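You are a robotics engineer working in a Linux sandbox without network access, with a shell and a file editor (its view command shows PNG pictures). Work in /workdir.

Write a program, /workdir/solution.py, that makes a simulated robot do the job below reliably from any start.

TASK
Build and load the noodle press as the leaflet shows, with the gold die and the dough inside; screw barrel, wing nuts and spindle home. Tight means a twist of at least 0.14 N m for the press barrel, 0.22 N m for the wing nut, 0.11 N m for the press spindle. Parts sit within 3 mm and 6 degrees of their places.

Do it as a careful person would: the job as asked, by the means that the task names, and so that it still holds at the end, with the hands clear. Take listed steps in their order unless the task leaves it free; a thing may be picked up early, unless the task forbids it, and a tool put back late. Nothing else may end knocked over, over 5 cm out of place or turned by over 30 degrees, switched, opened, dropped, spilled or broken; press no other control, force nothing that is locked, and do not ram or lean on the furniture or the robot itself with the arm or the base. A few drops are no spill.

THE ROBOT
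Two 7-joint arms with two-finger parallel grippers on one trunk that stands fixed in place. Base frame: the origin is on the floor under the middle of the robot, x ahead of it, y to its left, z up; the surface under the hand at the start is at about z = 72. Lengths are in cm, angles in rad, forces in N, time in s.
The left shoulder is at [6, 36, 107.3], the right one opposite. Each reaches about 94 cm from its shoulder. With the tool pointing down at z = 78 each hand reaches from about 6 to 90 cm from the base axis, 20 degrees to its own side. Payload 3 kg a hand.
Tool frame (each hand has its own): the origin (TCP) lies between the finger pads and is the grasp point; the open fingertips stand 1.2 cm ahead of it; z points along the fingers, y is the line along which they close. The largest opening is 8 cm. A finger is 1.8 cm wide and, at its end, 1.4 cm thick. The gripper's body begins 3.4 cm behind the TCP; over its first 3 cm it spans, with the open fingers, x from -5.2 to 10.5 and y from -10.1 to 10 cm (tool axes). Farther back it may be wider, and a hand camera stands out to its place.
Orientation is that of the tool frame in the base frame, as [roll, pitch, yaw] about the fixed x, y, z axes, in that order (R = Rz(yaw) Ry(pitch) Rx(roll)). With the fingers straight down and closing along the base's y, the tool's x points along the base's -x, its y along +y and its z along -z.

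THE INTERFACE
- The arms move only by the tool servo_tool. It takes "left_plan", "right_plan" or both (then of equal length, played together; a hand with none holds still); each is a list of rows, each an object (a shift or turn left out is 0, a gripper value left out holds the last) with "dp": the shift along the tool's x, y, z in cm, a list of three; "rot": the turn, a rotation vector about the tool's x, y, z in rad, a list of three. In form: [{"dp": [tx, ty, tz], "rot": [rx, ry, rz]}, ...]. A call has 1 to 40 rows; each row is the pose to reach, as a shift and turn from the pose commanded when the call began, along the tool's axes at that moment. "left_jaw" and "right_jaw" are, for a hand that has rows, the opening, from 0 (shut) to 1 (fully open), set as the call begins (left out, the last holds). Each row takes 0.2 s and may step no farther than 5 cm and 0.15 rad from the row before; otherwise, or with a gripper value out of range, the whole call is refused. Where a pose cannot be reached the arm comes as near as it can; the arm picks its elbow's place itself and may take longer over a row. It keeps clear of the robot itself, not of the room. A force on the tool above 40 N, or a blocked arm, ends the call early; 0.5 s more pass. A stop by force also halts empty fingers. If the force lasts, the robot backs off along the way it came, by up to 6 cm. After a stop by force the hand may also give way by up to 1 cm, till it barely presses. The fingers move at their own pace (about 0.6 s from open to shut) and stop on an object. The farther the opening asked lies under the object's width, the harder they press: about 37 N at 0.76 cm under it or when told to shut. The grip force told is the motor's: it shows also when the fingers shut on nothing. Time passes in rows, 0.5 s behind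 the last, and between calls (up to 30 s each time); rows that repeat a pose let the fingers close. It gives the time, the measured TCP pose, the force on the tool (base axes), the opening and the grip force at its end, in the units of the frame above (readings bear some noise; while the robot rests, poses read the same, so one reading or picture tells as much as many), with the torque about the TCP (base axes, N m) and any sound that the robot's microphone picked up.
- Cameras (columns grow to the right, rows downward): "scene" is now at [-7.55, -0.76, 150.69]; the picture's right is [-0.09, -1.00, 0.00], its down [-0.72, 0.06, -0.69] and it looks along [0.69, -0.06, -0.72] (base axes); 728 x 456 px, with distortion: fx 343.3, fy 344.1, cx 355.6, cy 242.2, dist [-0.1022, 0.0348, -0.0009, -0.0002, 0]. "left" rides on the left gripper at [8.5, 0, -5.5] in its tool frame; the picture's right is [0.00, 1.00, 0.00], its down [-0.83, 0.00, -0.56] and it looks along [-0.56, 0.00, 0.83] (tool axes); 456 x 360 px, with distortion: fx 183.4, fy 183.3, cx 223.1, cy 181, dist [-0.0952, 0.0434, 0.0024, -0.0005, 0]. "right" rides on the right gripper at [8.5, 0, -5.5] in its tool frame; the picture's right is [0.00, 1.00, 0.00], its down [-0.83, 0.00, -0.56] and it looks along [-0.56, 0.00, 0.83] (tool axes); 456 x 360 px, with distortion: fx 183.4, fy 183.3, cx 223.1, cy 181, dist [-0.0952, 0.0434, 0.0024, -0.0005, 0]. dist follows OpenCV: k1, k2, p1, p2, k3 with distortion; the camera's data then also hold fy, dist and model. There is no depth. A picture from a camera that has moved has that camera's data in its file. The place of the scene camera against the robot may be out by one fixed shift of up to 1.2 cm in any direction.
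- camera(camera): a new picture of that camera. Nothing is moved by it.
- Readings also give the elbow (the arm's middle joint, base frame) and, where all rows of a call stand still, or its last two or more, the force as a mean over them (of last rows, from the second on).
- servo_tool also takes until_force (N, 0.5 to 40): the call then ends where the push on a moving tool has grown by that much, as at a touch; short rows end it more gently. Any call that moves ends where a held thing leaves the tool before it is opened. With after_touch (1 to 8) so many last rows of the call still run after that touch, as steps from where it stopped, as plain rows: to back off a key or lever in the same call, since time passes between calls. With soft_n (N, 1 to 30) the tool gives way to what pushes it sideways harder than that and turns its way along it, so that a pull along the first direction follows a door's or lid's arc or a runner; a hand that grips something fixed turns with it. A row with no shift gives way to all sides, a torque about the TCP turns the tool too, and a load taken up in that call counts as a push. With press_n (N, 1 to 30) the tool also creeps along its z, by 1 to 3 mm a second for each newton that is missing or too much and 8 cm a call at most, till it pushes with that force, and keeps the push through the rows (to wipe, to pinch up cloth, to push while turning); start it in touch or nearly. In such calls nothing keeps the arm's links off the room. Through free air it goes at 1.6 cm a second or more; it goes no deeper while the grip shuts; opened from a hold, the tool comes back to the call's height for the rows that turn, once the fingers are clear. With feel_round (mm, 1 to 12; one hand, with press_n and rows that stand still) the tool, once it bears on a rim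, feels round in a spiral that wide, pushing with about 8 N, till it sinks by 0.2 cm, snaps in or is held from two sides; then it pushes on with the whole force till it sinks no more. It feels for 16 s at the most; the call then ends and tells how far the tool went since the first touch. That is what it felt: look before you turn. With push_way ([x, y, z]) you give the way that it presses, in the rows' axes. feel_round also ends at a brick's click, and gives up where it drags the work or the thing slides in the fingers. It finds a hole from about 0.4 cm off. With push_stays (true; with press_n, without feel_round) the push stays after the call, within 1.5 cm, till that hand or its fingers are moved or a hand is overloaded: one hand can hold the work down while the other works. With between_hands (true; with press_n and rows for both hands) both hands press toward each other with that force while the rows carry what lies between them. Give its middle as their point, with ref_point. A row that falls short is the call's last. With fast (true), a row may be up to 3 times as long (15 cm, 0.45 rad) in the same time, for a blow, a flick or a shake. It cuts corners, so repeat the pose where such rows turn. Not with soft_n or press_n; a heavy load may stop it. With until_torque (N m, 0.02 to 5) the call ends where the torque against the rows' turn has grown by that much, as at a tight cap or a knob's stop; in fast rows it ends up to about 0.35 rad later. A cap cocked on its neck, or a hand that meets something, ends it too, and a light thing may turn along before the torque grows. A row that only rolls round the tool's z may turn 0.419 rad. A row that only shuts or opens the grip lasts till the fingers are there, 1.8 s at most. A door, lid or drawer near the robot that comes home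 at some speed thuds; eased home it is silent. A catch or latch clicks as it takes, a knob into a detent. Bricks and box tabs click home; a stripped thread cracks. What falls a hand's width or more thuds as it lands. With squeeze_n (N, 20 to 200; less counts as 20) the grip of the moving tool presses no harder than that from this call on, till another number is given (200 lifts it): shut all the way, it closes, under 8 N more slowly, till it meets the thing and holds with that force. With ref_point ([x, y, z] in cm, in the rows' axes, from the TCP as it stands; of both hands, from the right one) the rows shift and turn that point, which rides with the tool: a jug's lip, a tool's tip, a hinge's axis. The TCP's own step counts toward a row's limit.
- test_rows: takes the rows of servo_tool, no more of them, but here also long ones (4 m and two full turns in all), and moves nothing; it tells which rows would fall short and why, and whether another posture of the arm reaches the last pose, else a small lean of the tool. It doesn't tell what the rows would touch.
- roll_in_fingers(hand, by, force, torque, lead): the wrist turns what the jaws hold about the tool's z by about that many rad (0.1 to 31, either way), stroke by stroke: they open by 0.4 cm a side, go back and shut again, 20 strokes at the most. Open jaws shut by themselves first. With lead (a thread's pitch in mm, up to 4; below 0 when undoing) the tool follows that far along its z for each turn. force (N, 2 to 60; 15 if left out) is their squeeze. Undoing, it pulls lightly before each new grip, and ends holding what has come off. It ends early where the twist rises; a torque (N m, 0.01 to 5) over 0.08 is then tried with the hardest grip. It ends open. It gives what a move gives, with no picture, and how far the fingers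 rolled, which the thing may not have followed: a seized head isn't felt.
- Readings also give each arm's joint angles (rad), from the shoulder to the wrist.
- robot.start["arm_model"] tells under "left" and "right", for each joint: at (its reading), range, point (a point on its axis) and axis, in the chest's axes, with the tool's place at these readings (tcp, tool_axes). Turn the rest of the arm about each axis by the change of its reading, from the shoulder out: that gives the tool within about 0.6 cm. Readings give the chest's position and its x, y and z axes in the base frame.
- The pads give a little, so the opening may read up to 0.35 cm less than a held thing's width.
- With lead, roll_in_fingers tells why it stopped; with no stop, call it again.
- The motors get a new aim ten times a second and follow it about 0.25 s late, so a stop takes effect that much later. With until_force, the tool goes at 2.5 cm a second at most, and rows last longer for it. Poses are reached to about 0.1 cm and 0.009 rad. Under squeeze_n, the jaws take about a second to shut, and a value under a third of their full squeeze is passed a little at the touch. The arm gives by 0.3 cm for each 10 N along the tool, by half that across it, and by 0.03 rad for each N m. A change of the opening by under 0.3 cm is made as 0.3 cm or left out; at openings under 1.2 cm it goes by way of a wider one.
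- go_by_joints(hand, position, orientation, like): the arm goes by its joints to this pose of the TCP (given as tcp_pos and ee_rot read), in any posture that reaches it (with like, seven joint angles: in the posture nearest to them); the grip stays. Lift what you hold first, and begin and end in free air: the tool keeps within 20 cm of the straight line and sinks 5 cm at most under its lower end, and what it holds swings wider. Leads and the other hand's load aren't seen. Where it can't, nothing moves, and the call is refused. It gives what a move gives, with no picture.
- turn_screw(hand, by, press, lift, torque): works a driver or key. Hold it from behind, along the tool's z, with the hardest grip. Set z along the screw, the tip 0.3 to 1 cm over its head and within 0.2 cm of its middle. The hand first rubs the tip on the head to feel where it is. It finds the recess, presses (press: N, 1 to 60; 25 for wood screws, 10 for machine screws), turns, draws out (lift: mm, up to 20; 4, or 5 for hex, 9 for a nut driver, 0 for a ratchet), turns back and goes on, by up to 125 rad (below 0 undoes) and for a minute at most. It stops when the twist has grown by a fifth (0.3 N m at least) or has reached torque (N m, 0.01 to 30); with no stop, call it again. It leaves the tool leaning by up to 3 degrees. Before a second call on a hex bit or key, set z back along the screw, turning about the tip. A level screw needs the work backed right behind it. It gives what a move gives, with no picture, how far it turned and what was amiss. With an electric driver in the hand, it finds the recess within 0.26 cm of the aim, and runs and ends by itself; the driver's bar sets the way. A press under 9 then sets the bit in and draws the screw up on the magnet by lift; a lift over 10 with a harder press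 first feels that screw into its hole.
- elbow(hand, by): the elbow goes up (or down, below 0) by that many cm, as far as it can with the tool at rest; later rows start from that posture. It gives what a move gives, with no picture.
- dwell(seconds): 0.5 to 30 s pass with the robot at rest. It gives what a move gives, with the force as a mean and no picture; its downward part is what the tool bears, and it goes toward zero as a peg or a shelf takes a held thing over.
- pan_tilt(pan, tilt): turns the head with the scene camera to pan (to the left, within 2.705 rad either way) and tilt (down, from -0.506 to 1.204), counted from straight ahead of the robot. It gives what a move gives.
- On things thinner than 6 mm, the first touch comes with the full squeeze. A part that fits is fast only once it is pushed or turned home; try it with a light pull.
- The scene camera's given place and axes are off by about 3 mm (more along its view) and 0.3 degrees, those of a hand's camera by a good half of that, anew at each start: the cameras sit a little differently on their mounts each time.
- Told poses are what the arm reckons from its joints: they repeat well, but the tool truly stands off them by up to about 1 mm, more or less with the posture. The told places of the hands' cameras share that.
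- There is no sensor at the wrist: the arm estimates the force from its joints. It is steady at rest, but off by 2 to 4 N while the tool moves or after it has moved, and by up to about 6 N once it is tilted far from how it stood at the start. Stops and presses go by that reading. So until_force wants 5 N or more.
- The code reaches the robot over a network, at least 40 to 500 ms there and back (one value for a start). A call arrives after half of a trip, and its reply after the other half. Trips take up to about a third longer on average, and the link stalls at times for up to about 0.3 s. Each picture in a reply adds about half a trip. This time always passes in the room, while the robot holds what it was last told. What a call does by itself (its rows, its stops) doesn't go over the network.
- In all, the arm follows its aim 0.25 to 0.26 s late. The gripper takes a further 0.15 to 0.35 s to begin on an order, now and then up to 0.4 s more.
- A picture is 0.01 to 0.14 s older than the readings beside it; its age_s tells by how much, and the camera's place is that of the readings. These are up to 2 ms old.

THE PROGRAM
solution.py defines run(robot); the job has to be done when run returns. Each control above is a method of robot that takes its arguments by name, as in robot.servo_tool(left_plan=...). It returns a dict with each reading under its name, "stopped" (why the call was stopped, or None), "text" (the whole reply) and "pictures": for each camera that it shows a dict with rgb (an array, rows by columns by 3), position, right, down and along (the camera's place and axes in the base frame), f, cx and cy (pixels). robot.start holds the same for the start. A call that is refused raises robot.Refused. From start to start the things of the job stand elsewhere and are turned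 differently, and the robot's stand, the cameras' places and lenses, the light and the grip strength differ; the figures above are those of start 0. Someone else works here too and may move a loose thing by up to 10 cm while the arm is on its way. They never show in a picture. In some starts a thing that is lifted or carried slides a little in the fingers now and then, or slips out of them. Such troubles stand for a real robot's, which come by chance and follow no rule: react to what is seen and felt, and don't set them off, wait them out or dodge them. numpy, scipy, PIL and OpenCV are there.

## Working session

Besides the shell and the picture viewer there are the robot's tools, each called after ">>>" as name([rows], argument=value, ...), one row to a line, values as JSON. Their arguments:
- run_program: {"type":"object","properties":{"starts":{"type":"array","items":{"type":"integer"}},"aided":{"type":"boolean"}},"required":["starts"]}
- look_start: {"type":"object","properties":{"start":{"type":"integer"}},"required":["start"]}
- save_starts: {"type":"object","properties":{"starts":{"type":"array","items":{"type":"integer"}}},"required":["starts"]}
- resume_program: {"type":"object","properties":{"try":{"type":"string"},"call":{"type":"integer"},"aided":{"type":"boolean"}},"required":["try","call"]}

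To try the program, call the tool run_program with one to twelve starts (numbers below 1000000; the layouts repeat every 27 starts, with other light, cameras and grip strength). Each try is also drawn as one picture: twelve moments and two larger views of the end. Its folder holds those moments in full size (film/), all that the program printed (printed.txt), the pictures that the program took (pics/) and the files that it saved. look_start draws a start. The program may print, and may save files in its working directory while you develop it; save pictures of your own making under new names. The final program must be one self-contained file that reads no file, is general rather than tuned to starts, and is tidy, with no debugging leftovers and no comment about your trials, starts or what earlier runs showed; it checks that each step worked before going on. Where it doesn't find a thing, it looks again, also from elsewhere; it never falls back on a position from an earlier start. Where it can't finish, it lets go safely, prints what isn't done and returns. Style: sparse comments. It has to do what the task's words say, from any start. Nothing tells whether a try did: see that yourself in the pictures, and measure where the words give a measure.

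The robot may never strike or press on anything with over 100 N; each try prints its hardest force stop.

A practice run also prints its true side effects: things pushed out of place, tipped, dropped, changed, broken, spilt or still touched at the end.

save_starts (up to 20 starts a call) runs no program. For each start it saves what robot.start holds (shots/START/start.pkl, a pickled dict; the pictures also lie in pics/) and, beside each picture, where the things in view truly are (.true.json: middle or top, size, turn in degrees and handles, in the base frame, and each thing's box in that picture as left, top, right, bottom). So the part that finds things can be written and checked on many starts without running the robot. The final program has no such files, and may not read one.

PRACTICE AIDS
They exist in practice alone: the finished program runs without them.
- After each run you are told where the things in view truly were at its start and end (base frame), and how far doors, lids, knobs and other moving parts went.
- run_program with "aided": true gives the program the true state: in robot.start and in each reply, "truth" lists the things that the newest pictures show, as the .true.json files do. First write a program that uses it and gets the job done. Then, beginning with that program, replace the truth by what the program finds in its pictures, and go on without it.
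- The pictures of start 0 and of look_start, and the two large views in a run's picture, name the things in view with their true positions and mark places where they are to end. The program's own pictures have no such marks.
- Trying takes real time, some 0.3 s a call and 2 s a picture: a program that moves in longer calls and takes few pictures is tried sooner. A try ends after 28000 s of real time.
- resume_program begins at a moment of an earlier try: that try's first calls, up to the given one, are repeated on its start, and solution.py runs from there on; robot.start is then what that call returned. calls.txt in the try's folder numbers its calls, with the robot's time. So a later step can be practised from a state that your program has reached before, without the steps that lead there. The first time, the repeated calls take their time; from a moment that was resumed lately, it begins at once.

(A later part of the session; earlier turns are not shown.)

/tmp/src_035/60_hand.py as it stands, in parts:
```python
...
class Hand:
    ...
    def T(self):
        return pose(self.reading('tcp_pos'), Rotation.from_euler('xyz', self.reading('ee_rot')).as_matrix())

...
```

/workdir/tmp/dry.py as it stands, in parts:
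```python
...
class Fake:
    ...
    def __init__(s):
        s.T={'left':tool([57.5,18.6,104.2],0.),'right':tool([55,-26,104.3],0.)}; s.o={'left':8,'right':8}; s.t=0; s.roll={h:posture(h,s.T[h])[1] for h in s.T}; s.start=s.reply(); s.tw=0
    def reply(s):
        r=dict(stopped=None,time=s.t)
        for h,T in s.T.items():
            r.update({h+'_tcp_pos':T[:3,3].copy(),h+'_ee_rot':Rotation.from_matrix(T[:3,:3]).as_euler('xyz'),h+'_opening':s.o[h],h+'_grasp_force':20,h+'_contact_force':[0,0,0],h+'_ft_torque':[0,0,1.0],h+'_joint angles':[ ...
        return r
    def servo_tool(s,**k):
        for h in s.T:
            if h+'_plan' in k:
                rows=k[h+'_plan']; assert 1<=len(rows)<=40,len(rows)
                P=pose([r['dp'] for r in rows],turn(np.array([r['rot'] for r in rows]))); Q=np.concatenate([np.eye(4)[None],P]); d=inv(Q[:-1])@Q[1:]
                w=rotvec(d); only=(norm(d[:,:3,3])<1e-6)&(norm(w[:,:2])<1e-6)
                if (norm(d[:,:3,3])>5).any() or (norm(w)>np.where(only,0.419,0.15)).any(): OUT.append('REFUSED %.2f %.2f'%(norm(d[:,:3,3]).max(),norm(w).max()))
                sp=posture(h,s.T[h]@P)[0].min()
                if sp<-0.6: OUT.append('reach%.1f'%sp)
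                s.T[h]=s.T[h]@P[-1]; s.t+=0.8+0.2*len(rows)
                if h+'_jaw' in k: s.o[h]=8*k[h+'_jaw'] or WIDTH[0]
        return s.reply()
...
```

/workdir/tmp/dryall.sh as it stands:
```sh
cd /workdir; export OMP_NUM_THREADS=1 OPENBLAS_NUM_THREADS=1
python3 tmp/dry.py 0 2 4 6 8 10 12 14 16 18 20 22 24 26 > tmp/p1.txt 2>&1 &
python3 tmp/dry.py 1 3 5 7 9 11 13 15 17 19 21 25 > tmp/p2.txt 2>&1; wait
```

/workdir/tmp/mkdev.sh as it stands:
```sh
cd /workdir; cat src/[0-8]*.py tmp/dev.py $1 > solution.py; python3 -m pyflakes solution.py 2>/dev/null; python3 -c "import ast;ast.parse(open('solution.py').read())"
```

```bash
cd /workdir && cat src/50_view.py src/55_find.py
```

```text
# ---------------------------------------------------------------- pictures

# log(R/G), log(G/B) and log brightness, and their spreads, once the board has been scaled to BOARD_RGB
BOARD_RGB = np.array([140, 160, 80])
TINTS = {
    'green': (-0.13, 0.62, 4.8, 0.03, 0.05, 0.35), 'wood': (0.21, 0.67, 4.85, 0.035, 0.055, 0.35),
    'pale': (0.08, 0.43, 5.15, 0.04, 0.06, 0.22), 'steel': (0.04, 0.47, 4.7, 0.09, 0.15, 0.5),
    'black': (0.05, 0.3, 3.5, 0.1, 0.18, 0.35), 'red': (1.0, 0.45, 4.4, 0.33, 0.13, 0.4),
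    'gold': (0.3, 1.2, 4.5, 0.11, 0.27, 0.45), 'blue': (-0.32, -0.06, 4.05, 0.17, 0.13, 0.35),
    'yellow': (0.16, 0.79, 5.0, 0.04, 0.06, 0.22), 'orange': (0.6, 1.25, 4.3, 0.09, 0.3, 0.3),
    'teal': (-0.58, 0.42, 4.6, 0.16, 0.06, 0.25)}
METAL = ('steel', 'pale', 'black')
LOOKS = {'board': ('green',), 'stand': ('pale',), 'bridge': ('red',), 'yoke': ('teal',), 'cup': ('blue',),
         'piston': ('orange',), 'die': ('gold',), 'spindle': ('black',), 'ribbon die': ('pale',), 'barrel': METAL,
         'dough': ('yellow',), 'nut': METAL, 'leaflet': METAL}
TONES = np.array([[0.33, 1, 0], [0.33, -1, 0.8], [0.33, 0, -0.8]], np.float32)
FAINT_EDGE = 3.5
PALM_SLOPE = 0.68
TABLE_TOP = np.clip(130 * level(np.arange(0, 2 * np.pi, 0.01)), [-90, -18.9, -0.6], [90, 80, -0.6])
# share: the part of the outline that the pictures bear out; sight: how much outline they show
Fit = namedtuple('Fit', 'thing share sight')


def lookup(image, uv):
    flat = uv.astype(np.float32).reshape(len(uv), -1, 2)
    return cv2.remap(image, flat, None, cv2.INTER_LINEAR).reshape(*uv.shape[:-1], -1)


class Lens:
    """What has been learnt about a hand's camera: how it sits off its told place, and its colour gains."""

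    def __init__(self):
        self.offset, self.gain, self.calibrated = np.zeros(3), np.ones(3), False


class View:
    def __init__(self, picture, tool_pose, opening, lens):
        self.picture, self.tool, self.lens = picture, tool_pose, lens
        self.axes = np.array([picture['right'], picture['down'], picture['along']], float)
        self.size = np.array([picture['rgb'].shape[1], int(picture['cy'] + PALM_SLOPE * picture['fy'])])
        self.fingers = [Thing('finger', tool_pose @ spin(a) @ pose([0, opening / 2, 0])) for a in (0, np.pi)]

    @property
    def eye(self):
        return self.picture['position'] + self.tool[:3, :3] @ self.lens.offset

    def smoothed(self, sigma):
        return cv2.GaussianBlur((self.picture['rgb'] * self.lens.gain).astype(np.float32), (0, 0), sigma)

    @cached_property
    def slopes(self):
        tones = self.smoothed(0.7) @ TONES
        return [cv2.Sobel(tones, cv2.CV_32F, dx, 1 - dx, scale=1 / 8) for dx in (1, 0)]

    @cached_property
    def grain(self):
        """The edges' direction as a doubled angle, weighted by how plain they are."""
        gx, gy = self.slopes
        xx, yy, xy = dot(gx, gx), dot(gy, gy), dot(gx, gy)
        return cv2.GaussianBlur(np.dstack([xx - yy, 2 * xy]) / (xx + yy + FAINT_EDGE ** 2)[..., None], (0, 0), 0.8)

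    @cached_property
    def tints(self):
        r, g, b = np.moveaxis(np.log(self.smoothed(0.7) + 12), -1, 0)
        features = np.dstack([r - g, g - b, (r + g + b) / 3])
        odds = {name: (1 + dot(*[(features - np.float32(t[:3])) / np.float32(t[3:])] * 2) / 8) ** -5.5 / np.float32(np.prod(t[3:]))
                for name, t in TINTS.items()}
        total = sum(odds.values()) + 1e-3
        return {name: (odd / total).astype(np.float16) for name, odd in odds.items()}

    def likeness(self, kind):
        return sum(self.tints[name].astype(np.float32) for name in LOOKS[kind])

    def project(self, points):
        local = (points - self.eye) @ self.axes.T
        depth = np.maximum(local[..., 2], 0.5)
        x, y = np.clip(local[..., 0] / depth, -3, 3), np.clip(local[..., 1] / depth, -3, 3)
        r2 = np.minimum(x * x + y * y, 4)
        k1, k2, p1, p2, k3 = self.picture['dist']
        radial = 1 + r2 * (k1 + r2 * (k2 + r2 * k3))
        u = (x * radial + 2 * p1 * x * y + p2 * (r2 + 2 * x * x)) * self.picture['f'] + self.picture['cx']
        v = (y * radial + 2 * p2 * x * y + p1 * (r2 + 2 * y * y)) * self.picture['fy'] + self.picture['cy']
        return np.stack([u, v], -1)

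    def sees(self, points, things):
        uv = self.project(points)
        seen = ((uv > 4) & (uv < self.size - 5)).all(1) & ((points - self.eye) @ self.axes[2] > 2)
        rays = unit(points - self.eye)
        for thing in things:
            near = np.flatnonzero(seen & (norm(across(thing.p - self.eye, rays)) < thing.shape.radius + 0.2))
            if len(near) and thing.kind != 'board':
                local = carry(inv(thing.T), np.vstack([self.eye, points[near]]))
                for solid in thing.shape.solids:
                    seen[near] &= ~solid.hides(local[1:], local[0], 0.1)
        return seen

    def outline(self, thing):
        """Indexes of the thing's edge points that would show as edges."""
        shape, eye = thing.shape, carry(inv(thing.T), self.eye[None])[0]
        rays = eye - shape.points
        front1, front2 = dot(shape.faces1, rays) > 0, dot(shape.faces2, rays) > 0
        shown = (front1 != front2) | shape.sharp & front1
        if thing.kind == 'nut':  # its steep faces mirror the floor and do not stand out from it
            shown &= front1 & (shape.faces1 @ thing.up > 0.6) | front2 & (shape.faces2 @ thing.up > 0.6)
        index = np.flatnonzero(shown)
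        for solid in shape.solids:
            index = index[~solid.hides(shape.points[index], eye, -0.03)]
        return index

    def edges(self, thing, index):
        """The pixels of edge points, the edges' normals there and how much each counts."""
        points = carry(thing.T, thing.shape.points[index])
        uv = self.project(points)
        along = (self.project(points + 0.02 * thing.shape.tangents[index] @ thing.T[:3, :3].T) - uv) / 0.02
        return points, uv, unit(along[:, ::-1] * [-1, 1]), np.minimum(norm(along) * thing.shape.lengths[index] / 4, 1.5)

    def crossings(self, uv, normals, reach):
        """Offsets and strengths of the picture's edges along each normal."""
        steps = np.arange(-reach, reach + 1.0)
        gx, gy = (lookup(slope, uv[:, None] + steps[:, None] * normals[:, None]) for slope in self.slopes)
        nx, ny = normals.T[..., None, None]
        rise, skew = norm(gx * nx + gy * ny), norm(gy * nx - gx * ny)
        before, here, after = rise[:, :-2], rise[:, 1:-1], rise[:, 2:]
        peak = (here > before) & (here >= after)
        offsets = steps[1:-1] + 0.5 * (before - after) / np.minimum(before - 2 * here + after, -1e-6) * peak
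        return offsets, peak * here ** 2 / (here ** 2 + 4 * skew[:, 1:-1] ** 2 + FAINT_EDGE ** 2)

    def uncovered(self, things):
        """A mask of the pixels that the known things and the gripper leave unexplained."""
        mask = np.ones(self.picture['rgb'].shape[:2], np.uint8)
        mask[self.size[1]:] = 0
        for thing in [*things, *self.fingers]:
            for solid in thing.shape.solids if thing.kind != 'board' else ():
                corners = carry(thing.T, solid.corners)
                corners = np.vstack([corners, (corners + np.roll(corners, 1, 0)) / 2])
                corners = corners[(corners - self.eye) @ self.axes[2] > 1]
                if len(corners) > 2:
                    cv2.fillConvexPoly(mask, cv2.convexHull(self.project(corners).round().astype(np.int32)), 0)
        return cv2.erode(mask, np.ones((3, 3), np.uint8)).astype(np.float32)


def moved(T, step):
    return pose(T[:3, 3] + step[..., :3], turn(step[..., 3:]) @ T[:3, :3])


def fit(thing, views, world, slack, spreads=(0.3, 0.15, 0.06, 0.0), basis=np.eye(3), bare=False):
    """Draws the thing's edges onto those of the pictures. slack: how far it may be off, along and about the basis."""
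    frame = np.kron(np.eye(2), basis) * slack
    start, total, share, sight = thing.T, np.zeros(6), 0.0, 0.0
    for spread in spreads:
        thing = Thing(thing.kind, moved(start, frame @ total))
        nudged = moved(start, (total + 1e-3 * np.eye(6)) @ frame.T)
        sets = []
        for view in views:
            index = view.outline(thing)
            index = index[view.sees(carry(thing.T, thing.shape.points[index]), [] if bare else [*world, *view.fingers])]
            if len(index) > 3:
                points, uv, normals, weights = view.edges(thing, index)
                rates = dot(view.project(carry(nudged, thing.shape.points[index])) - uv, normals).T / 1e-3
                sigma = 0.8 + spread * view.picture['f'] / norm(points - view.eye).mean()
                sets.append((rates, weights, sigma, *view.crossings(uv, normals, int(2.5 * sigma) + 2)))
        step = np.zeros(6)
        for _ in range(5):
            normal, pull, borne, sight = np.eye(6), -total, 0.0, 0.0
            for rates, weights, sigma, offsets, strengths in sets:
                odds = strengths * np.exp(-0.5 * ((offsets - (rates @ step)[:, None]) / sigma) ** 2)
                trust = weights / (odds.sum(1) + 0.25) / (2 * sigma ** 2)
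                normal += rates.T @ (rates * (trust * odds.sum(1))[:, None])
                pull = pull + rates.T @ (trust * dot(odds, offsets))
                borne, sight = borne + weights @ odds.max(1), sight + weights.sum()
            step, share = np.linalg.solve(normal, pull), borne / max(sight, 1e-6)
        total = total + step
    return Fit(Thing(thing.kind, moved(start, frame @ total)), share, sight)


# ---------------------------------------------------------------- finding things

GRID = np.stack(np.meshgrid(np.arange(55, 110, 0.5), np.arange(-64, 38, 0.5), [0], indexing='ij'), -1)[:, :, 0]
# the ways a thing can rest: the vertical in its own axes, the height of its middle and the odds against that way
RESTS = {
    'board': [(Z, 0.6, 0)], 'stand': [(Z, 0, 0)], 'ribbon die': [(Z, 0.5, 0)], 'die': [(Z, 0.5, 0)],
    'bridge': [(Z, 0.8, 0), (-Z, 0.8, 0.2)], 'yoke': [(Z, 0.6, 0), (Y, 1.5, 0.2)],
    'cup': [(Z, 1.8, 0), (-Z, 1.8, 0.15), ((0, 1, 0.07), 2.65, 0.15)],
    'barrel': [(Z, 2.9, 0), (-Z, 2.9, 0.15), ((0, 1, -0.13), 2.4, 0.15)],
    'dough': [(Z, 1.6, 0), (Y, 1.43, 0.15)],
    'piston': [(Z, 1.5, 0), (-Z, 1.5, 0.15), ((0, 1, -0.35), 1.35, 0.15)],
    'nut': [((0.34, 0.94, 0), 0.82, 0), ((-0.34, 0.94, 0), 0.82, 0), (Z, 1.05, 0.03), (-Z, 1.05, 0.15)],
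    'spindle': [(Y, 1.93, 0), (-Z, 3.15, 0.15)],
}


def calibrate(views):
    """Sets a camera's colour gains by the green board, and its place by the finger pads."""
    lens = views[0].lens
    r, g, b = pixels = np.vstack([v.picture['rgb'].reshape(-1, 3)[::5] for v in views]).T.astype(float)
    green = (g > r) & (g < 1.3 * r) & (g > 1.4 * b)
    if green.sum() < 500:
        raise Trouble('the green board is not in sight')
    lens.gain = BOARD_RGB / np.median(pixels[:, green], 1)
    pads = [fit(Thing('pads', v.tool), [v], [], [0.3] * 3 + [0] * 3, bare=True).thing for v in views]
    lens.offset = lens.offset - np.median([(inv(v.tool) @ p.T)[:3, 3] for v, p in zip(views, pads)], 0)
    lens.calibrated = True


def clue_maps(kind, views, known):
    """For each view: the edges, the kind's colour and what is in sight. The floor beyond the table has no colour."""
    maps, board = [], next((t for t in known if t.kind == 'board'), None)
    for view in views:
        colour, mask = view.likeness(kind), view.uncovered(known)
        if board:
            table = view.project(carry(board.T, TABLE_TOP)).astype(np.int32)
            colour = colour * cv2.fillPoly(np.zeros_like(mask), [table], 1)
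            cv2.polylines(mask, [table], True, 0, 6)
        maps.append(np.dstack([view.grain, colour - 0.35, np.ones_like(colour)]) * mask[..., None])
    return maps


def match(thing, shifts, views, maps):
    """For each shift of the thing, how well its edges and colour agree with the pictures."""
    shape, score, sight = thing.shape, np.zeros(len(shifts)), np.zeros(len(shifts))
    core = carry(thing.T, shape.core)
    for view, clues in zip(views, maps):
        if view.sees(core, []).any():
            index = view.outline(thing)
            index = index[::1 + len(index) // (50 if len(shifts) > 1 else 500)]
            points, _, normals, weights = view.edges(thing, index)
            nx, ny = normals.T
            seen = lookup(clues, view.project(np.vstack([points, core]) + shifts[:, None]))
            rim, inside = seen[:, :len(points)], seen[:, len(points):]
            weights = weights / weights.sum()
            score += dot(rim[..., :2], np.c_[nx * nx - ny * ny, 2 * nx * ny]) @ weights
            score += 0.6 * inside[..., 2].mean(1)
            sight += rim[..., 3] @ weights
    return score / (sight.clip(0.6) + min(0.7, 0.2 * len(views)))


def top_view(views, maps, height):
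    """How much each place of the grid looks like the kind, seen on a plane at this height above the table."""
    seen = sum(lookup(clues, v.project(GRID + (TABLE + height) * Z)) for v, clues in zip(views, maps))
    return (seen[..., 2] + 0.35 * seen[..., 3]) / (seen[..., 3] + 0.2 * min(len(views), 5))


def find_leaflet(views, known):
    """Finds the leaflet by the line along which its foot stands on the table."""
    heat, best, best_score = top_view(views, clue_maps('leaflet', views, known), 0), [], 120
    around = np.moveaxis(np.mgrid[-46:47, -46:47, :1], 0, -1)[:, :, 0] / 2
    for yaw in np.radians(np.arange(-130, -49, 2)):
        along, back, _ = np.moveaxis(around @ turn(yaw * Z), -1, 0)
        scores = cv2.filter2D(heat, -1, (abs(along) < 21) * np.sign(back) * (abs(back) < 2.5), borderType=cv2.BORDER_CONSTANT)
        if scores.max() > best_score:
            foot = GRID[np.unravel_index(scores.argmax(), scores.shape)] + TABLE * Z
            best, best_score = [Thing('leaflet', pose(foot, turn(yaw * Z)))], scores.max()
    return best


def spots(kind, views, maps, near, within):
    """Places on the table where the pictures suggest this kind of thing."""
    heat = top_view(views, maps, 0.8 + RESTS[kind][0][1]) ** 2 * (GRID[..., 0] < 97)
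    heat = cv2.GaussianBlur(heat, (0, 0), 0.6 * SHAPES[kind].radius, borderType=cv2.BORDER_CONSTANT)
    if near is not None:
        heat *= norm((GRID - near)[..., :2]) < within
    found, peak = [], heat.max()
    while len(found) < (6 if LOOKS[kind] is METAL else 3) and heat.max() > max(0.2 * peak, 0.003):
        found.append(GRID[np.unravel_index(heat.argmax(), heat.shape)])
        heat[norm(GRID - found[-1]) < max(3, 0.4 * SHAPES[kind].radius)] = 0
    return found


def nearest_rest(thing):
    rests = [(unit(np.array(up, float)), height, against) for up, height, against in RESTS[thing.kind]]
    if thing.kind in ROUND:
        rests = [(np.r_[norm(up[:2]) * unit(thing.up[:2]), up[2]], height, against) for up, height, against in rests]
    return max(rests, key=lambda rest: rest[0] @ thing.up)


def footing(thing, world):
    """How far the thing floats above the floor, and the way in which the floor rises under it."""
    points = carry(thing.T, thing.shape.points)
    floor = floor_height(points, world)
    rise = across((floor - floor.mean()) @ (points - thing.p), Z)
    return (points[:, 2] - floor).min(), unit(rise) * (np.ptp(floor) > 0.1)


def laid_flat(thing, world):
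    up, height, _ = nearest_rest(thing)
    z = thing.p[2] if thing.kind in BARS else floor_height(thing.p[None], world)[0] + height
    return Thing(thing.kind, pose([*thing.p[:2], z], turn(swing(thing.T[:3, :3] @ up, Z)) @ thing.T[:3, :3]))


def polish(starts, views, known, maps):
    """The best fit of a loose thing from these starts, lying flat or leaning, and its score."""
    kind, tried = starts[0].kind, []
    tilt = min(0.15, 0.7 / starts[0].shape.radius)

    def attempt(start, flat):
        slack = [0.4, 0.4, 0.4 * (kind in BARS), 0, 0, 0.15] if flat else [0.4, 0.4, 0.2, 0.1, 0.1, 0.15]
        thing = fit(laid_flat(start, known) if flat else start, views, known, slack).thing
        gap, rise = footing(thing, known)
        against = nearest_rest(thing)[2] + (0 if flat else 0.02 if rise.any() or kind in BARS else 0.15 if kind == 'spindle' else 0.08)
        against += 0.25 * max(-0.15 - gap, (gap - 0.2) * (kind not in BARS), 0)
        tried.append((match(thing, np.zeros((1, 3)), views, maps)[0] - against, thing))

    def best():
        return max(tried, key=lambda t: t[0])[::-1]

    for start in starts:
        attempt(start, True)
    for start in {id(t): t for t in (best()[0], *starts[:3])}.values() if kind not in FIXED else ():
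        attempt(start, False)
        rise = footing(start, known)[1]
        for angle in (0.15, 0.3, 0.5) if rise.any() and kind not in BARS else ():
            leaning = Thing(kind, moved(laid_flat(start, known).T, np.r_[0, 0, 0, np.cross(rise, Z) * angle]))
            attempt(Thing(kind, shifted(leaning.T, -footing(leaning, known)[0] * Z)), False)
    for i, step in enumerate(np.random.default_rng(0).normal(size=(8 * (kind not in FIXED), 6))):
        attempt(Thing(kind, moved(best()[0].T, step * [0.3, 0.3, 0.1, tilt, tilt, tilt])), i % 2 == 0)
    return best()


def find(kind, views, known, near=None, within=3.0):
    """The likeliest thing of this kind that the known things do not account for, and its score."""
    maps, radius, trials = clue_maps(kind, views, known), SHAPES[kind].radius, []
    steps = np.linspace(-1, 1, 9) * (0.9 + 0.25 * radius)
    shifts = np.array(list(itertools.product(steps, steps, (0, 0.7, 1.3) if kind in BARS else (0,))))
    blurs = [0.35 * (steps[1] - steps[0]) * v.picture['f'] / (v.eye[2] - TABLE) for v in views]
    soft = [cv2.GaussianBlur(m, (0, 0), b) * np.float32([np.hypot(1, b / 2)] * 2 + [1, 1]) for m, b in zip(maps, blurs)]
    for place, spot in enumerate(spots(kind, views, maps, near, within)):
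        for up, height, against in RESTS[kind]:
            on_end = abs(up[2]) == 1
            count = 1 if on_end and kind in (*ROUND, 'ribbon die') else 48 if radius > 6 else 20
            start = pose(R=turn(swing(unit(np.array(up, float)), Z)))
            for yaw in -np.arange(max(count // 2, 1) if on_end else count) * 2 * np.pi / count:
                thing = Thing(kind, shifted(spin(yaw) @ start, spot + (floor_height(spot[None], known)[0] + height) * Z))
                scores = match(thing, shifts, views, soft)
                trials.append((against - scores.max(), (place, up[2]), Thing(kind, shifted(thing.T, shifts[scores.argmax()]))))
    trials.sort(key=lambda t: t[0])
    best_of_its_sort = {sort: thing for _, sort, thing in trials[::-1]}
    starts = [thing for _, _, thing in trials[:5]]
    starts += [thing for _, sort, thing in trials[5:] if best_of_its_sort[sort] is thing][:4]
    if radius > 6:
        starts = [fit(t, views, known, [2, 2, 0.3, 0.03, 0.03, 0.2], (0.08 * radius, 0.04 * radius)).thing for t in starts[:3]]
    return polish(starts, views, known, maps) if starts else (None, 0)


def furnishings(board):
    """The board with what is fixed on it."""
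    if board.T[1, 0] > 0:
        board = Thing('board', board.T @ spin(np.pi))
    return [board, Thing('rails', board.T @ pose([-21.5, 5, 0])), Thing('block', board.T @ pose([26, 9.5, 0]))]
```

```bash
cd /workdir && python3 - <<'E'
s=open('tmp/dry.py').read()
s=s.replace("h+'_ft_torque':[0,0,1.0]","h+'_ft_torque':[0,0,s.tw]").replace("s.t=0; s.roll","s.t=0; s.tw=0; s.roll")
s=s.replace("                s.T[h]=s.T[h]@P[-1]; s.t+=","                s.tw=1.0*(len(rows)==1 and abs(rows[0]['rot'][2]-0.03)<1e-6)\n                s.T[h]=s.T[h]@P[-1]; s.t+=")
open('tmp/dry.py','w').write(s)
E
time bash tmp/dryall.sh; cat tmp/p1.txt tmp/p2.txt | cut -c1-700
```

```text
0 y0 2 off [-1.3 -2. ] 730s cpu 10s die(87,12):l9>(66,21) SHIFT[-2. -2.] cup(61,2):r1 bridge(82,24):l0 die(66,21):l1 barrel(66,-31):r1>(66,-26) barrel(66,-26):r2 [2.3] dough(86,-14):r4>(75,-21) dough(75,-21):r0 piston(75,-12):r3>(72,-15) piston(72,-15):r2 yoke(73,24):l0 nut(65,14):r15>(64,13) nut(64,14):r0 [5.2] nut(56,16):l20>(66,6) nut(67,6):l0 [5.2] spindle(88,-30):r10>(74,-24) spindle(74,-24):r4>(82,-24) spindle(82,-24):r0 [5.3] !!The press is built and loaded.
2 y0 -3 off [-1.9  3.7] 733s cpu 23s yoke(80,18):l4>(63,-15) SHIFT[-4.  4.] nut(87,-9):r16>(63,-32) cup(85,-35):r4 bridge(64,15):r4 die(64,14):r1 barrel(74,-32):r2 [2.2] dough(57,-30):r1>(67,-28) dough(67,-28):r0 piston(57,-16):r2>(70,-19) piston(70,-19):r2 yoke(63,-15):r0 nut(63,-1):r4>(63,-0) nut(63,-0):l15>(63,-0) nut(63,-0):r0 [5.2] nut(63,-32):r14>(65,-13) nut(66,-13):l0 [5.3] spindle(91,-16):r15>(82,-29) spindle(82,-29):r0 [5.3] !!The press is built and loaded.
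4 y0 -8 off [-1.4  1. ] 783s cpu 25s SHIFT[-0. -4.] barrel(89,-12):r13>(66,-20) SHIFT[-2.  5.] nut(87,-4):r24>(62,-31) cup(71,-41):r1>(67,-36) cup(67,-36):r1 barrel(66,-20):r3>(79,-25) bridge(82,14):l15>(66,-20) bridge(66,-20):r0 die(62,0):r2 barrel(79,-25):r2 [2.2] dough(73,-32):r0 piston(57,-26):r1>(61,-24) piston(60,-24):r2 yoke(66,5):r0 nut(60,-16):r6>(62,-23) nut(62,-22):r15>(61,-23) nut(62,-23):r0 [5.3] nut(62,-31):r16>(62,-32) nut(62,-31):r0 [5.2] spindle(62,-9):r1>(63,-9) spindle(63,-9):r4>(82,-34) spindle(82,-34):r0 [5.3] !!The press is built and loaded.
6 y0 -3 off [0. 0.] 666s cpu 5s cup(67,-18):r1 bridge(82,18):l0 die(69,12):r4 barrel(76,-18):r2 [2.2] dough(65,-39):r0 piston(75,-30):r2 yoke(64,16):l4>(62,-7) yoke(62,-7):r0 nut(64,6):r4>(62,6) nut(62,6):r17>(61,6) nut(62,6):r0 [5.3] nut(59,-36):r20>(62,-18) nut(62,-18):l0 [5.3] spindle(86,-24):r9>(74,-27) spindle(75,-29):r4>(82,-29) spindle(82,-29):r0 [5.2] !!The press is built and loaded.
8 y0 2 off [-1.2 -4. ] 712s cpu 12s SHIFT[ 0. -4.] SHIFT[-2. -0.] cup(70,-26):r1 bridge(82,24):l0 die(73,22):l1 barrel(61,-25):r2 [2.3] dough(85,-36):r3 piston(62,-12):r2 yoke(90,14):l34>(64,16) yoke(64,14):r0 nut(75,-16):r24>(65,-5) nut(66,-5):r0 [5.3] nut(70,1):r15>(62,1) nut(62,2):l0 [5.3] spindle(85,-15):r15>(73,-24) spindle(75,-26):r4>(82,-24) spindle(82,-24):r0 [5.2] !!The press is built and loaded.
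10 y0 -3 off [0. 0.] 699s cpu 5s cup(61,-29):r1 bridge(82,18):l0 die(68,-0):r3 barrel(90,-33):r5>(76,-20) barrel(76,-20):r2 [2.2] dough(61,-10):r0 piston(69,-34):r2 yoke(69,17):l3>(62,-7) yoke(62,-7):r0 nut(64,6):r9>(62,-16) nut(62,-16):r16>(66,-7) nut(67,-7):r0 [5.3] nut(59,-36):r7>(61,-28) nut(60,-28):l13>(61,-17) nut(62,-17):l0 [5.3] spindle(76,-30):r7>(73,-29) spindle(74,-29):r4>(82,-29) spindle(82,-29):r0 [5.2] !!The press is built and loaded.
12 y0 -13 off [0. 0.] 671s cpu 5s cup(57,-14):r1>(64,-12) cup(64,-12):r1 bridge(82,8):l17>(64,-21) bridge(66,-23):r0 die(63,-1):r1 barrel(75,-53):r2 [2.3] dough(60,-28):r0 piston(79,-29):r2 yoke(69,8):r8 nut(68,-15):r12>(63,-28) nut(62,-27):r16>(61,-28) nut(62,-28):r0 [5.2] nut(59,-6):l15>(60,-6) nut(60,-6):r0 [5.2] spindle(85,-50):r4>(76,-42) spindle(76,-42):r4>(82,-39) spindle(82,-39):r0 [5.3] !!The press is built and loaded.
14 y0 -3 off [0. 0.] 690s cpu 6s cup(58,-36):r2>(63,-29) cup(63,-29):r1 bridge(82,18):l0 die(63,7):r1 barrel(71,-25):r2 [2.2] dough(74,-32):r0 piston(63,-21):r2 yoke(73,18):l1>(63,9) yoke(63,9):r0 nut(67,-0):l9>(62,0) nut(62,-0):r15>(63,0) nut(63,-0):r0 [5.3] nut(56,-11):l19>(59,-12) nut(60,-12):l0 [5.3] spindle(91,-36):r16>(67,-30) spindle(66,-32):r4>(82,-29) spindle(82,-29):r0 [5.2] !!The press is built and loaded.
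16 y0 -8 off [0. 0.] 665s cpu 6s cup(65,-38):r1 bridge(82,14):l9>(63,-4) bridge(63,-4):r0 die(64,9):r1 barrel(80,-39):r2 [2.3] dough(68,-16):r0 piston(75,-33):r2 yoke(73,14):l1>(62,5) yoke(62,5):r0 nut(69,-23):r17>(68,-19) nut(68,-20):r0 [5.3] nut(69,7):r16>(62,9) nut(62,9):r0 [5.2] spindle(89,-43):r8>(67,-34) spindle(67,-34):r4>(82,-34) spindle(82,-34):r0 [5.3] !!The press is built and loaded.
18 y0 -3 off [0. 0.] 675s cpu 4s cup(68,-30):r1 bridge(82,18):l0 die(64,1):r1 barrel(86,-21):r2>(75,-23) barrel(75,-23):r2 [2.2] dough(66,-23):r0 piston(87,-36):r3>(75,-26) piston(75,-26):r2 yoke(73,18):l1>(62,10) yoke(62,10):r0 nut(68,9):r15>(62,11) nut(62,11):r0 [5.3] nut(56,-22):r6>(62,-25) nut(62,-25):l13>(62,-17) nut(62,-17):l0 [5.3] spindle(76,-34):r4>(82,-29) spindle(82,-29):r0 [5.2] !!The press is built and loaded.
20 y0 -3 off [0. 0.] 721s cpu 10s cup(82,-37):r1>(74,-31) cup(74,-31):r1 bridge(82,18):l0 yoke(63,14):r7>(74,-27) die(64,14):r1 barrel(56,-6):r1>(63,-3) barrel(63,-3):r2 [2.2] dough(64,-10):r0 piston(89,-23):r7>(68,-16) piston(68,-16):r2 yoke(76,-25):r1 nut(70,-22):r19>(66,-7) nut(67,-7):r0 [5.3] nut(76,12):l20>(70,18) nut(70,19):r16>(65,16) nut(66,16):l0 [5.3] spindle(62,-32):r1>(64,-32) spindle(64,-32):r4>(82,-29) spindle(82,-29):r0 [5.2] !!The press is built and loaded.
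22 y0 2 off [-1.3 -2. ] 702s cpu 7s SHIFT[-2. -2.] nut(69,8):r14>(61,11) cup(79,-32):r1>(72,-26) cup(72,-26):r1 bridge(82,24):l0 die(63,16):r1 barrel(70,-18):r2 [2.3] dough(59,-12):r0 piston(61,-28):r2 yoke(64,23):l2 nut(66,-8):r10>(65,-17) nut(64,-17):r16>(65,-4) nut(66,-4):r0 [5.2] nut(60,11):l16>(65,5) nut(66,5):l0 [5.2] spindle(88,-26):r5>(75,-23) spindle(75,-23):r4>(82,-24) spindle(82,-24):r0 [5.3] !!The press is built and loaded.
24 y0 -8 off [-1.1 -1.9] 733s cpu 12s SHIFT[-2. -2.] nut(86,-8):r22>(64,3) cup(65,-39):r1 bridge(82,14):l19>(64,-12) bridge(64,-12):r1 die(70,11):l3>(64,-2) die(64,-2):r1 barrel(73,-26):r2 [2.3] dough(61,-8):r0 piston(71,-40):r2 yoke(63,11):r0 nut(62,-16):l15>(63,-17) nut(63,-17):r0 [5.3] nut(64,4):r4>(62,4) nut(62,4):r15>(61,4) nut(62,4):r0 [5.3] spindle(82,-43):r4>(66,-36) spindle(64,-37):r4>(82,-34) spindle(82,-34):r0 [5.3] !!The press is built and loaded.
26 y0 -8 off [-0. -4.] 753s cpu 8s SHIFT[-0. -4.] dough(88,-11):r8>(67,-12) cup(58,-40):r1 bridge(82,14):l11>(62,-24) bridge(62,-24):r0 die(66,8):r1 barrel(87,-39):r3>(74,-36) barrel(74,-36):r2 [2.3] dough(67,-12):r0 piston(57,-2):r1>(61,-2) piston(60,-2):r2 yoke(73,14):l2>(63,-11) yoke(63,-11):r0 nut(68,0):l28>(66,1) nut(67,1):r0 [5.2] nut(59,4):l15>(63,1) nut(63,1):r0 [5.3] spindle(76,-48):r1>(68,-37) spindle(68,-37):r4>(82,-34) spindle(82,-34):r0 [5.3] !!The press is built and loaded.
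1 y0 -3 off [-1.  -2.9] 772s cpu 14s SHIFT[-2. -3.] nut(89,6):l24>(63,2) reach-1.3 reach-0.9 cup(59,-30):r1 bridge(82,18):l7>(63,-20) bridge(63,-20):r0 die(67,6):r1 barrel(87,-36):r3>(75,-25) barrel(75,-25):r2 [2.3] dough(56,-14):r0 piston(59,-8):r2 yoke(64,18):l2>(68,9) yoke(68,9):r0 nut(68,-8):r7>(62,-10) nut(62,-10):l14>(61,-10) nut(62,-10):r0 [5.2] nut(63,1):l14>(64,0) nut(64,-0):r0 [5.3] spindle(72,-33):r1>(71,-30) spindle(71,-31):r4>(82,-29) spindle(82,-29):r0 [5.3] !!The press is built and loaded.
3 y0 -3 off [0. 0.] 686s cpu 6s cup(68,-26):r1 bridge(82,18):l0 die(65,16):r7 barrel(56,-27):r1>(63,-28) barrel(63,-28):r2 [2.2] dough(85,-39):r4 piston(61,-36):r1>(62,-31) piston(62,-31):r2 yoke(67,14):r8>(62,6) yoke(63,9):r0 nut(68,-11):r12>(64,-22) nut(63,-22):r16>(61,-22) nut(62,-22):r0 [5.3] nut(62,-4):r7>(62,3) nut(62,3):r15>(61,3) nut(62,3):l0 [5.3] spindle(61,-12):r4>(82,-29) spindle(82,-29):r0 [5.2] !!The press is built and loaded.
5 y0 -8 off [-2.1  2.7] 723s cpu 11s SHIFT[-4.  3.] reach-0.6 cup(89,-13):r12>(74,-36) cup(74,-36):r1 bridge(82,14):l0 die(87,14):l7>(66,-18) die(66,-18):r1 barrel(60,-1):r2 [2.2] dough(61,-11):r0 piston(69,-24):r2 yoke(63,10):r3>(67,-24) yoke(67,-24):r0 nut(67,-0):r11>(62,-22) nut(62,-21):r16>(61,-21) nut(62,-21):r0 [5.2] nut(76,15):l5>(75,14) nut(75,14):l17>(64,2) nut(64,2):l0 [5.2] spindle(85,-45):r3>(82,-34) spindle(82,-34):r0 [5.3] !!The press is built and loaded.
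7 y0 -8 off [-0.9 -3.9] 717s cpu 10s SHIFT[-2. -4.] nut(90,-9):r27>(63,-25) cup(64,-41):r1>(64,-36) cup(64,-36):r1 bridge(82,14):l14>(64,-15) bridge(64,-15):r0 die(63,-4):r1 barrel(85,-24):r6 [2.3] dough(58,-31):r0 piston(57,-20):r1>(60,-20) piston(60,-20):r2 yoke(65,4):r0 nut(63,-25):r24>(61,-26) nut(62,-26):r0 [5.2] nut(56,8):l19>(63,2) nut(64,2):r0 [5.3] spindle(76,-37):r1>(63,-36) spindle(63,-36):r5>(82,-34) spindle(82,-34):r0 [5.2] !!The press is built and loaded.
9 y0 -3 off [0. 0.] 665s cpu 4s cup(60,-10):r1 bridge(83,17):l8 die(69,12):r4 barrel(89,-34):r5>(76,-22) barrel(76,-22):r2 [2.2] dough(58,-31):r0 piston(68,-14):r2 yoke(65,16):r2 nut(72,-31):r2>(68,-32) nut(68,-32):r14>(68,-32) nut(68,-32):r0 [5.3] nut(71,18):l5>(62,16) nut(62,16):l17>(65,4) nut(66,4):l0 [5.3] spindle(80,-38):r1>(74,-29) spindle(74,-29):r4>(82,-29) spindle(82,-29):r0 [5.2] !!The press is built and loaded.
11 y0 -3 off [-2.1 -2.7] 724s cpu 8s SHIFT[-4. -3.] die(87,4):l12>(66,-10) barrel(89,-15):r10>(64,-17) cup(71,-30):r1 bridge(82,18):l0 die(66,-10):r1 barrel(64,-17):r2 [2.2] dough(58,-23):r0 piston(76,-21):r2 yoke(73,18):l2 nut(82,-20):r13>(62,-19) nut(62,-19):l14>(61,-19) nut(62,-19):r0 [5.2] nut(69,11):r19>(62,14) nut(62,14):r0 [5.3] spindle(69,-23):r1>(62,-23) spindle(62,-23):r5>(82,-29) spindle(82,-29):r0 [5.2] !!The press is built and loaded.
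13 y0 -3 off [0. 0.] 710s cpu 5s cup(73,-34):r1 bridge(80,17):l18>(65,-0) bridge(64,-0):r0 die(89,15):l11>(62,-12) die(62,-12):r1 barrel(63,-40):r2 [2.2] dough(81,-34):r0 piston(66,-15):r2 yoke(66,18):l1>(63,9) yoke(63,9):r0 nut(76,-24):r5>(75,-28) nut(75,-28):r15>(74,-28) nut(75,-28):r0 [5.3] nut(64,-5):l16>(60,-5) nut(60,-6):l0 [5.3] spindle(62,-27):r0>(64,-27) spindle(64,-28):r4>(82,-29) spindle(82,-29):r0 [5.2] !!The press is built and loaded.
15 y0 -3 off [-2.2  1.8] 717s cpu 10s SHIFT[-4.  2.] spindle(88,-9):r13>(73,-26) cup(69,-37):r1>(67,-31) cup(67,-31):r1 bridge(82,18):l0 yoke(66,12):l7>(63,-14) die(64,14):r1 barrel(84,-22):r5 [2.3] dough(72,-20):r0 piston(84,-42):r3 yoke(63,-16):r0 nut(65,6):r5>(62,7) nut(62,7):r17>(61,7) nut(62,7):r0 [5.3] nut(78,-32):r6>(63,-28) nut(63,-28):l13>(61,-13) nut(62,-13):l0 [5.2] spindle(75,-25):r4>(82,-29) spindle(82,-29):r0 [5.2] !!The press is built and loaded.
17 y0 -8 off [0. 0.] 662s cpu 5s cup(64,-31):r1 bridge(82,14):l14>(66,-1) bridge(66,-1):r0 die(66,3):r1 barrel(69,-40):r2 [2.3] dough(61,-16):r0 piston(76,-27):r2 yoke(64,11):r2 nut(68,-9):l15>(64,-18) nut(64,-18):r0 [5.3] nut(77,-32):r5>(74,-33) nut(74,-33):r15>(73,-33) nut(73,-33):r0 [5.2] spindle(86,-29):r9>(70,-30) spindle(70,-33):r4>(82,-34) spindle(82,-34):r0 [5.3] !!The press is built and loaded.
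19 y0 -3 off [-1.1  0.9] 690s cpu 20s SHIFT[-2.  1.] nut(87,-12):r20>(69,-33) cup(82,-24):r1 bridge(82,18):l0 die(67,-1):r5 barrel(80,-39):r2 [2.3] dough(70,-43):r0 piston(65,-8):r2 yoke(73,18):l0 nut(68,-32):r15>(73,-22) nut(73,-22):r0 [5.2] nut(90,12):l25>(78,19) nut(79,19):l16>(66,7) nut(67,7):l0 [5.2] spindle(63,-17):r1>(64,-17) spindle(64,-17):r4>(82,-29) spindle(82,-29):r0 [5.3] !!The press is built and loaded.
21 y0 -3 off [-0. -3.] 796s cpu 36s cup(79,-18):r1>(76,-25) SHIFT[ 0. -5.] spindle(87,-7):r13>(64,-0) SHIFT[-0.  2.] cup(76,-25):r1 bridge(82,18):l19>(66,-23) bridge(66,-23):r0 die(66,13):r3 barrel(66,-7):r2 [2.2] dough(67,-14):r0 piston(89,-33):r6>(75,-29) piston(75,-29):r2 yoke(73,18):l8>(66,13) yoke(66,13):r0 nut(63,-15):r5>(60,-19) nut(60,-19):r16>(61,-19) nut(62,-19):r0 [5.3] nut(64,8):l8>(64,13) nut(64,13):r15>(64,13) nut(64,13):l0 [5.2] spindle(64,-0):r4>(82,-29) spindle(82,-29):r0 [5.2] !!The press is built and loaded.
25 y0 -3 off [0. 0.] 711s cpu 8s cup(62,-28):r1 bridge(82,18):l0 die(65,16):r6 barrel(72,-28):r2 [2.2] dough(72,-39):r13>(73,-32) dough(73,-32):r0 piston(88,-36):r3>(75,-31) piston(75,-31):r2 yoke(63,19):l8>(62,-5) yoke(63,-7):r0 nut(73,-16):r15>(66,-7) nut(67,-7):r0 [5.3] nut(64,6):r4>(62,6) nut(62,6):r16>(61,6) nut(62,6):l0 [5.3] spindle(82,-16):r1>(77,-20) spindle(77,-17):r4>(82,-29) spindle(82,-29):r0 [5.2] !!The press is built and loaded.
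real	2m18.346s
user	4m31.403s
sys	0m2.162s
```

```bash
cd /workdir && bash tmp/mkdev.sh && grep -c "" solution.py
```

```text
1947
```

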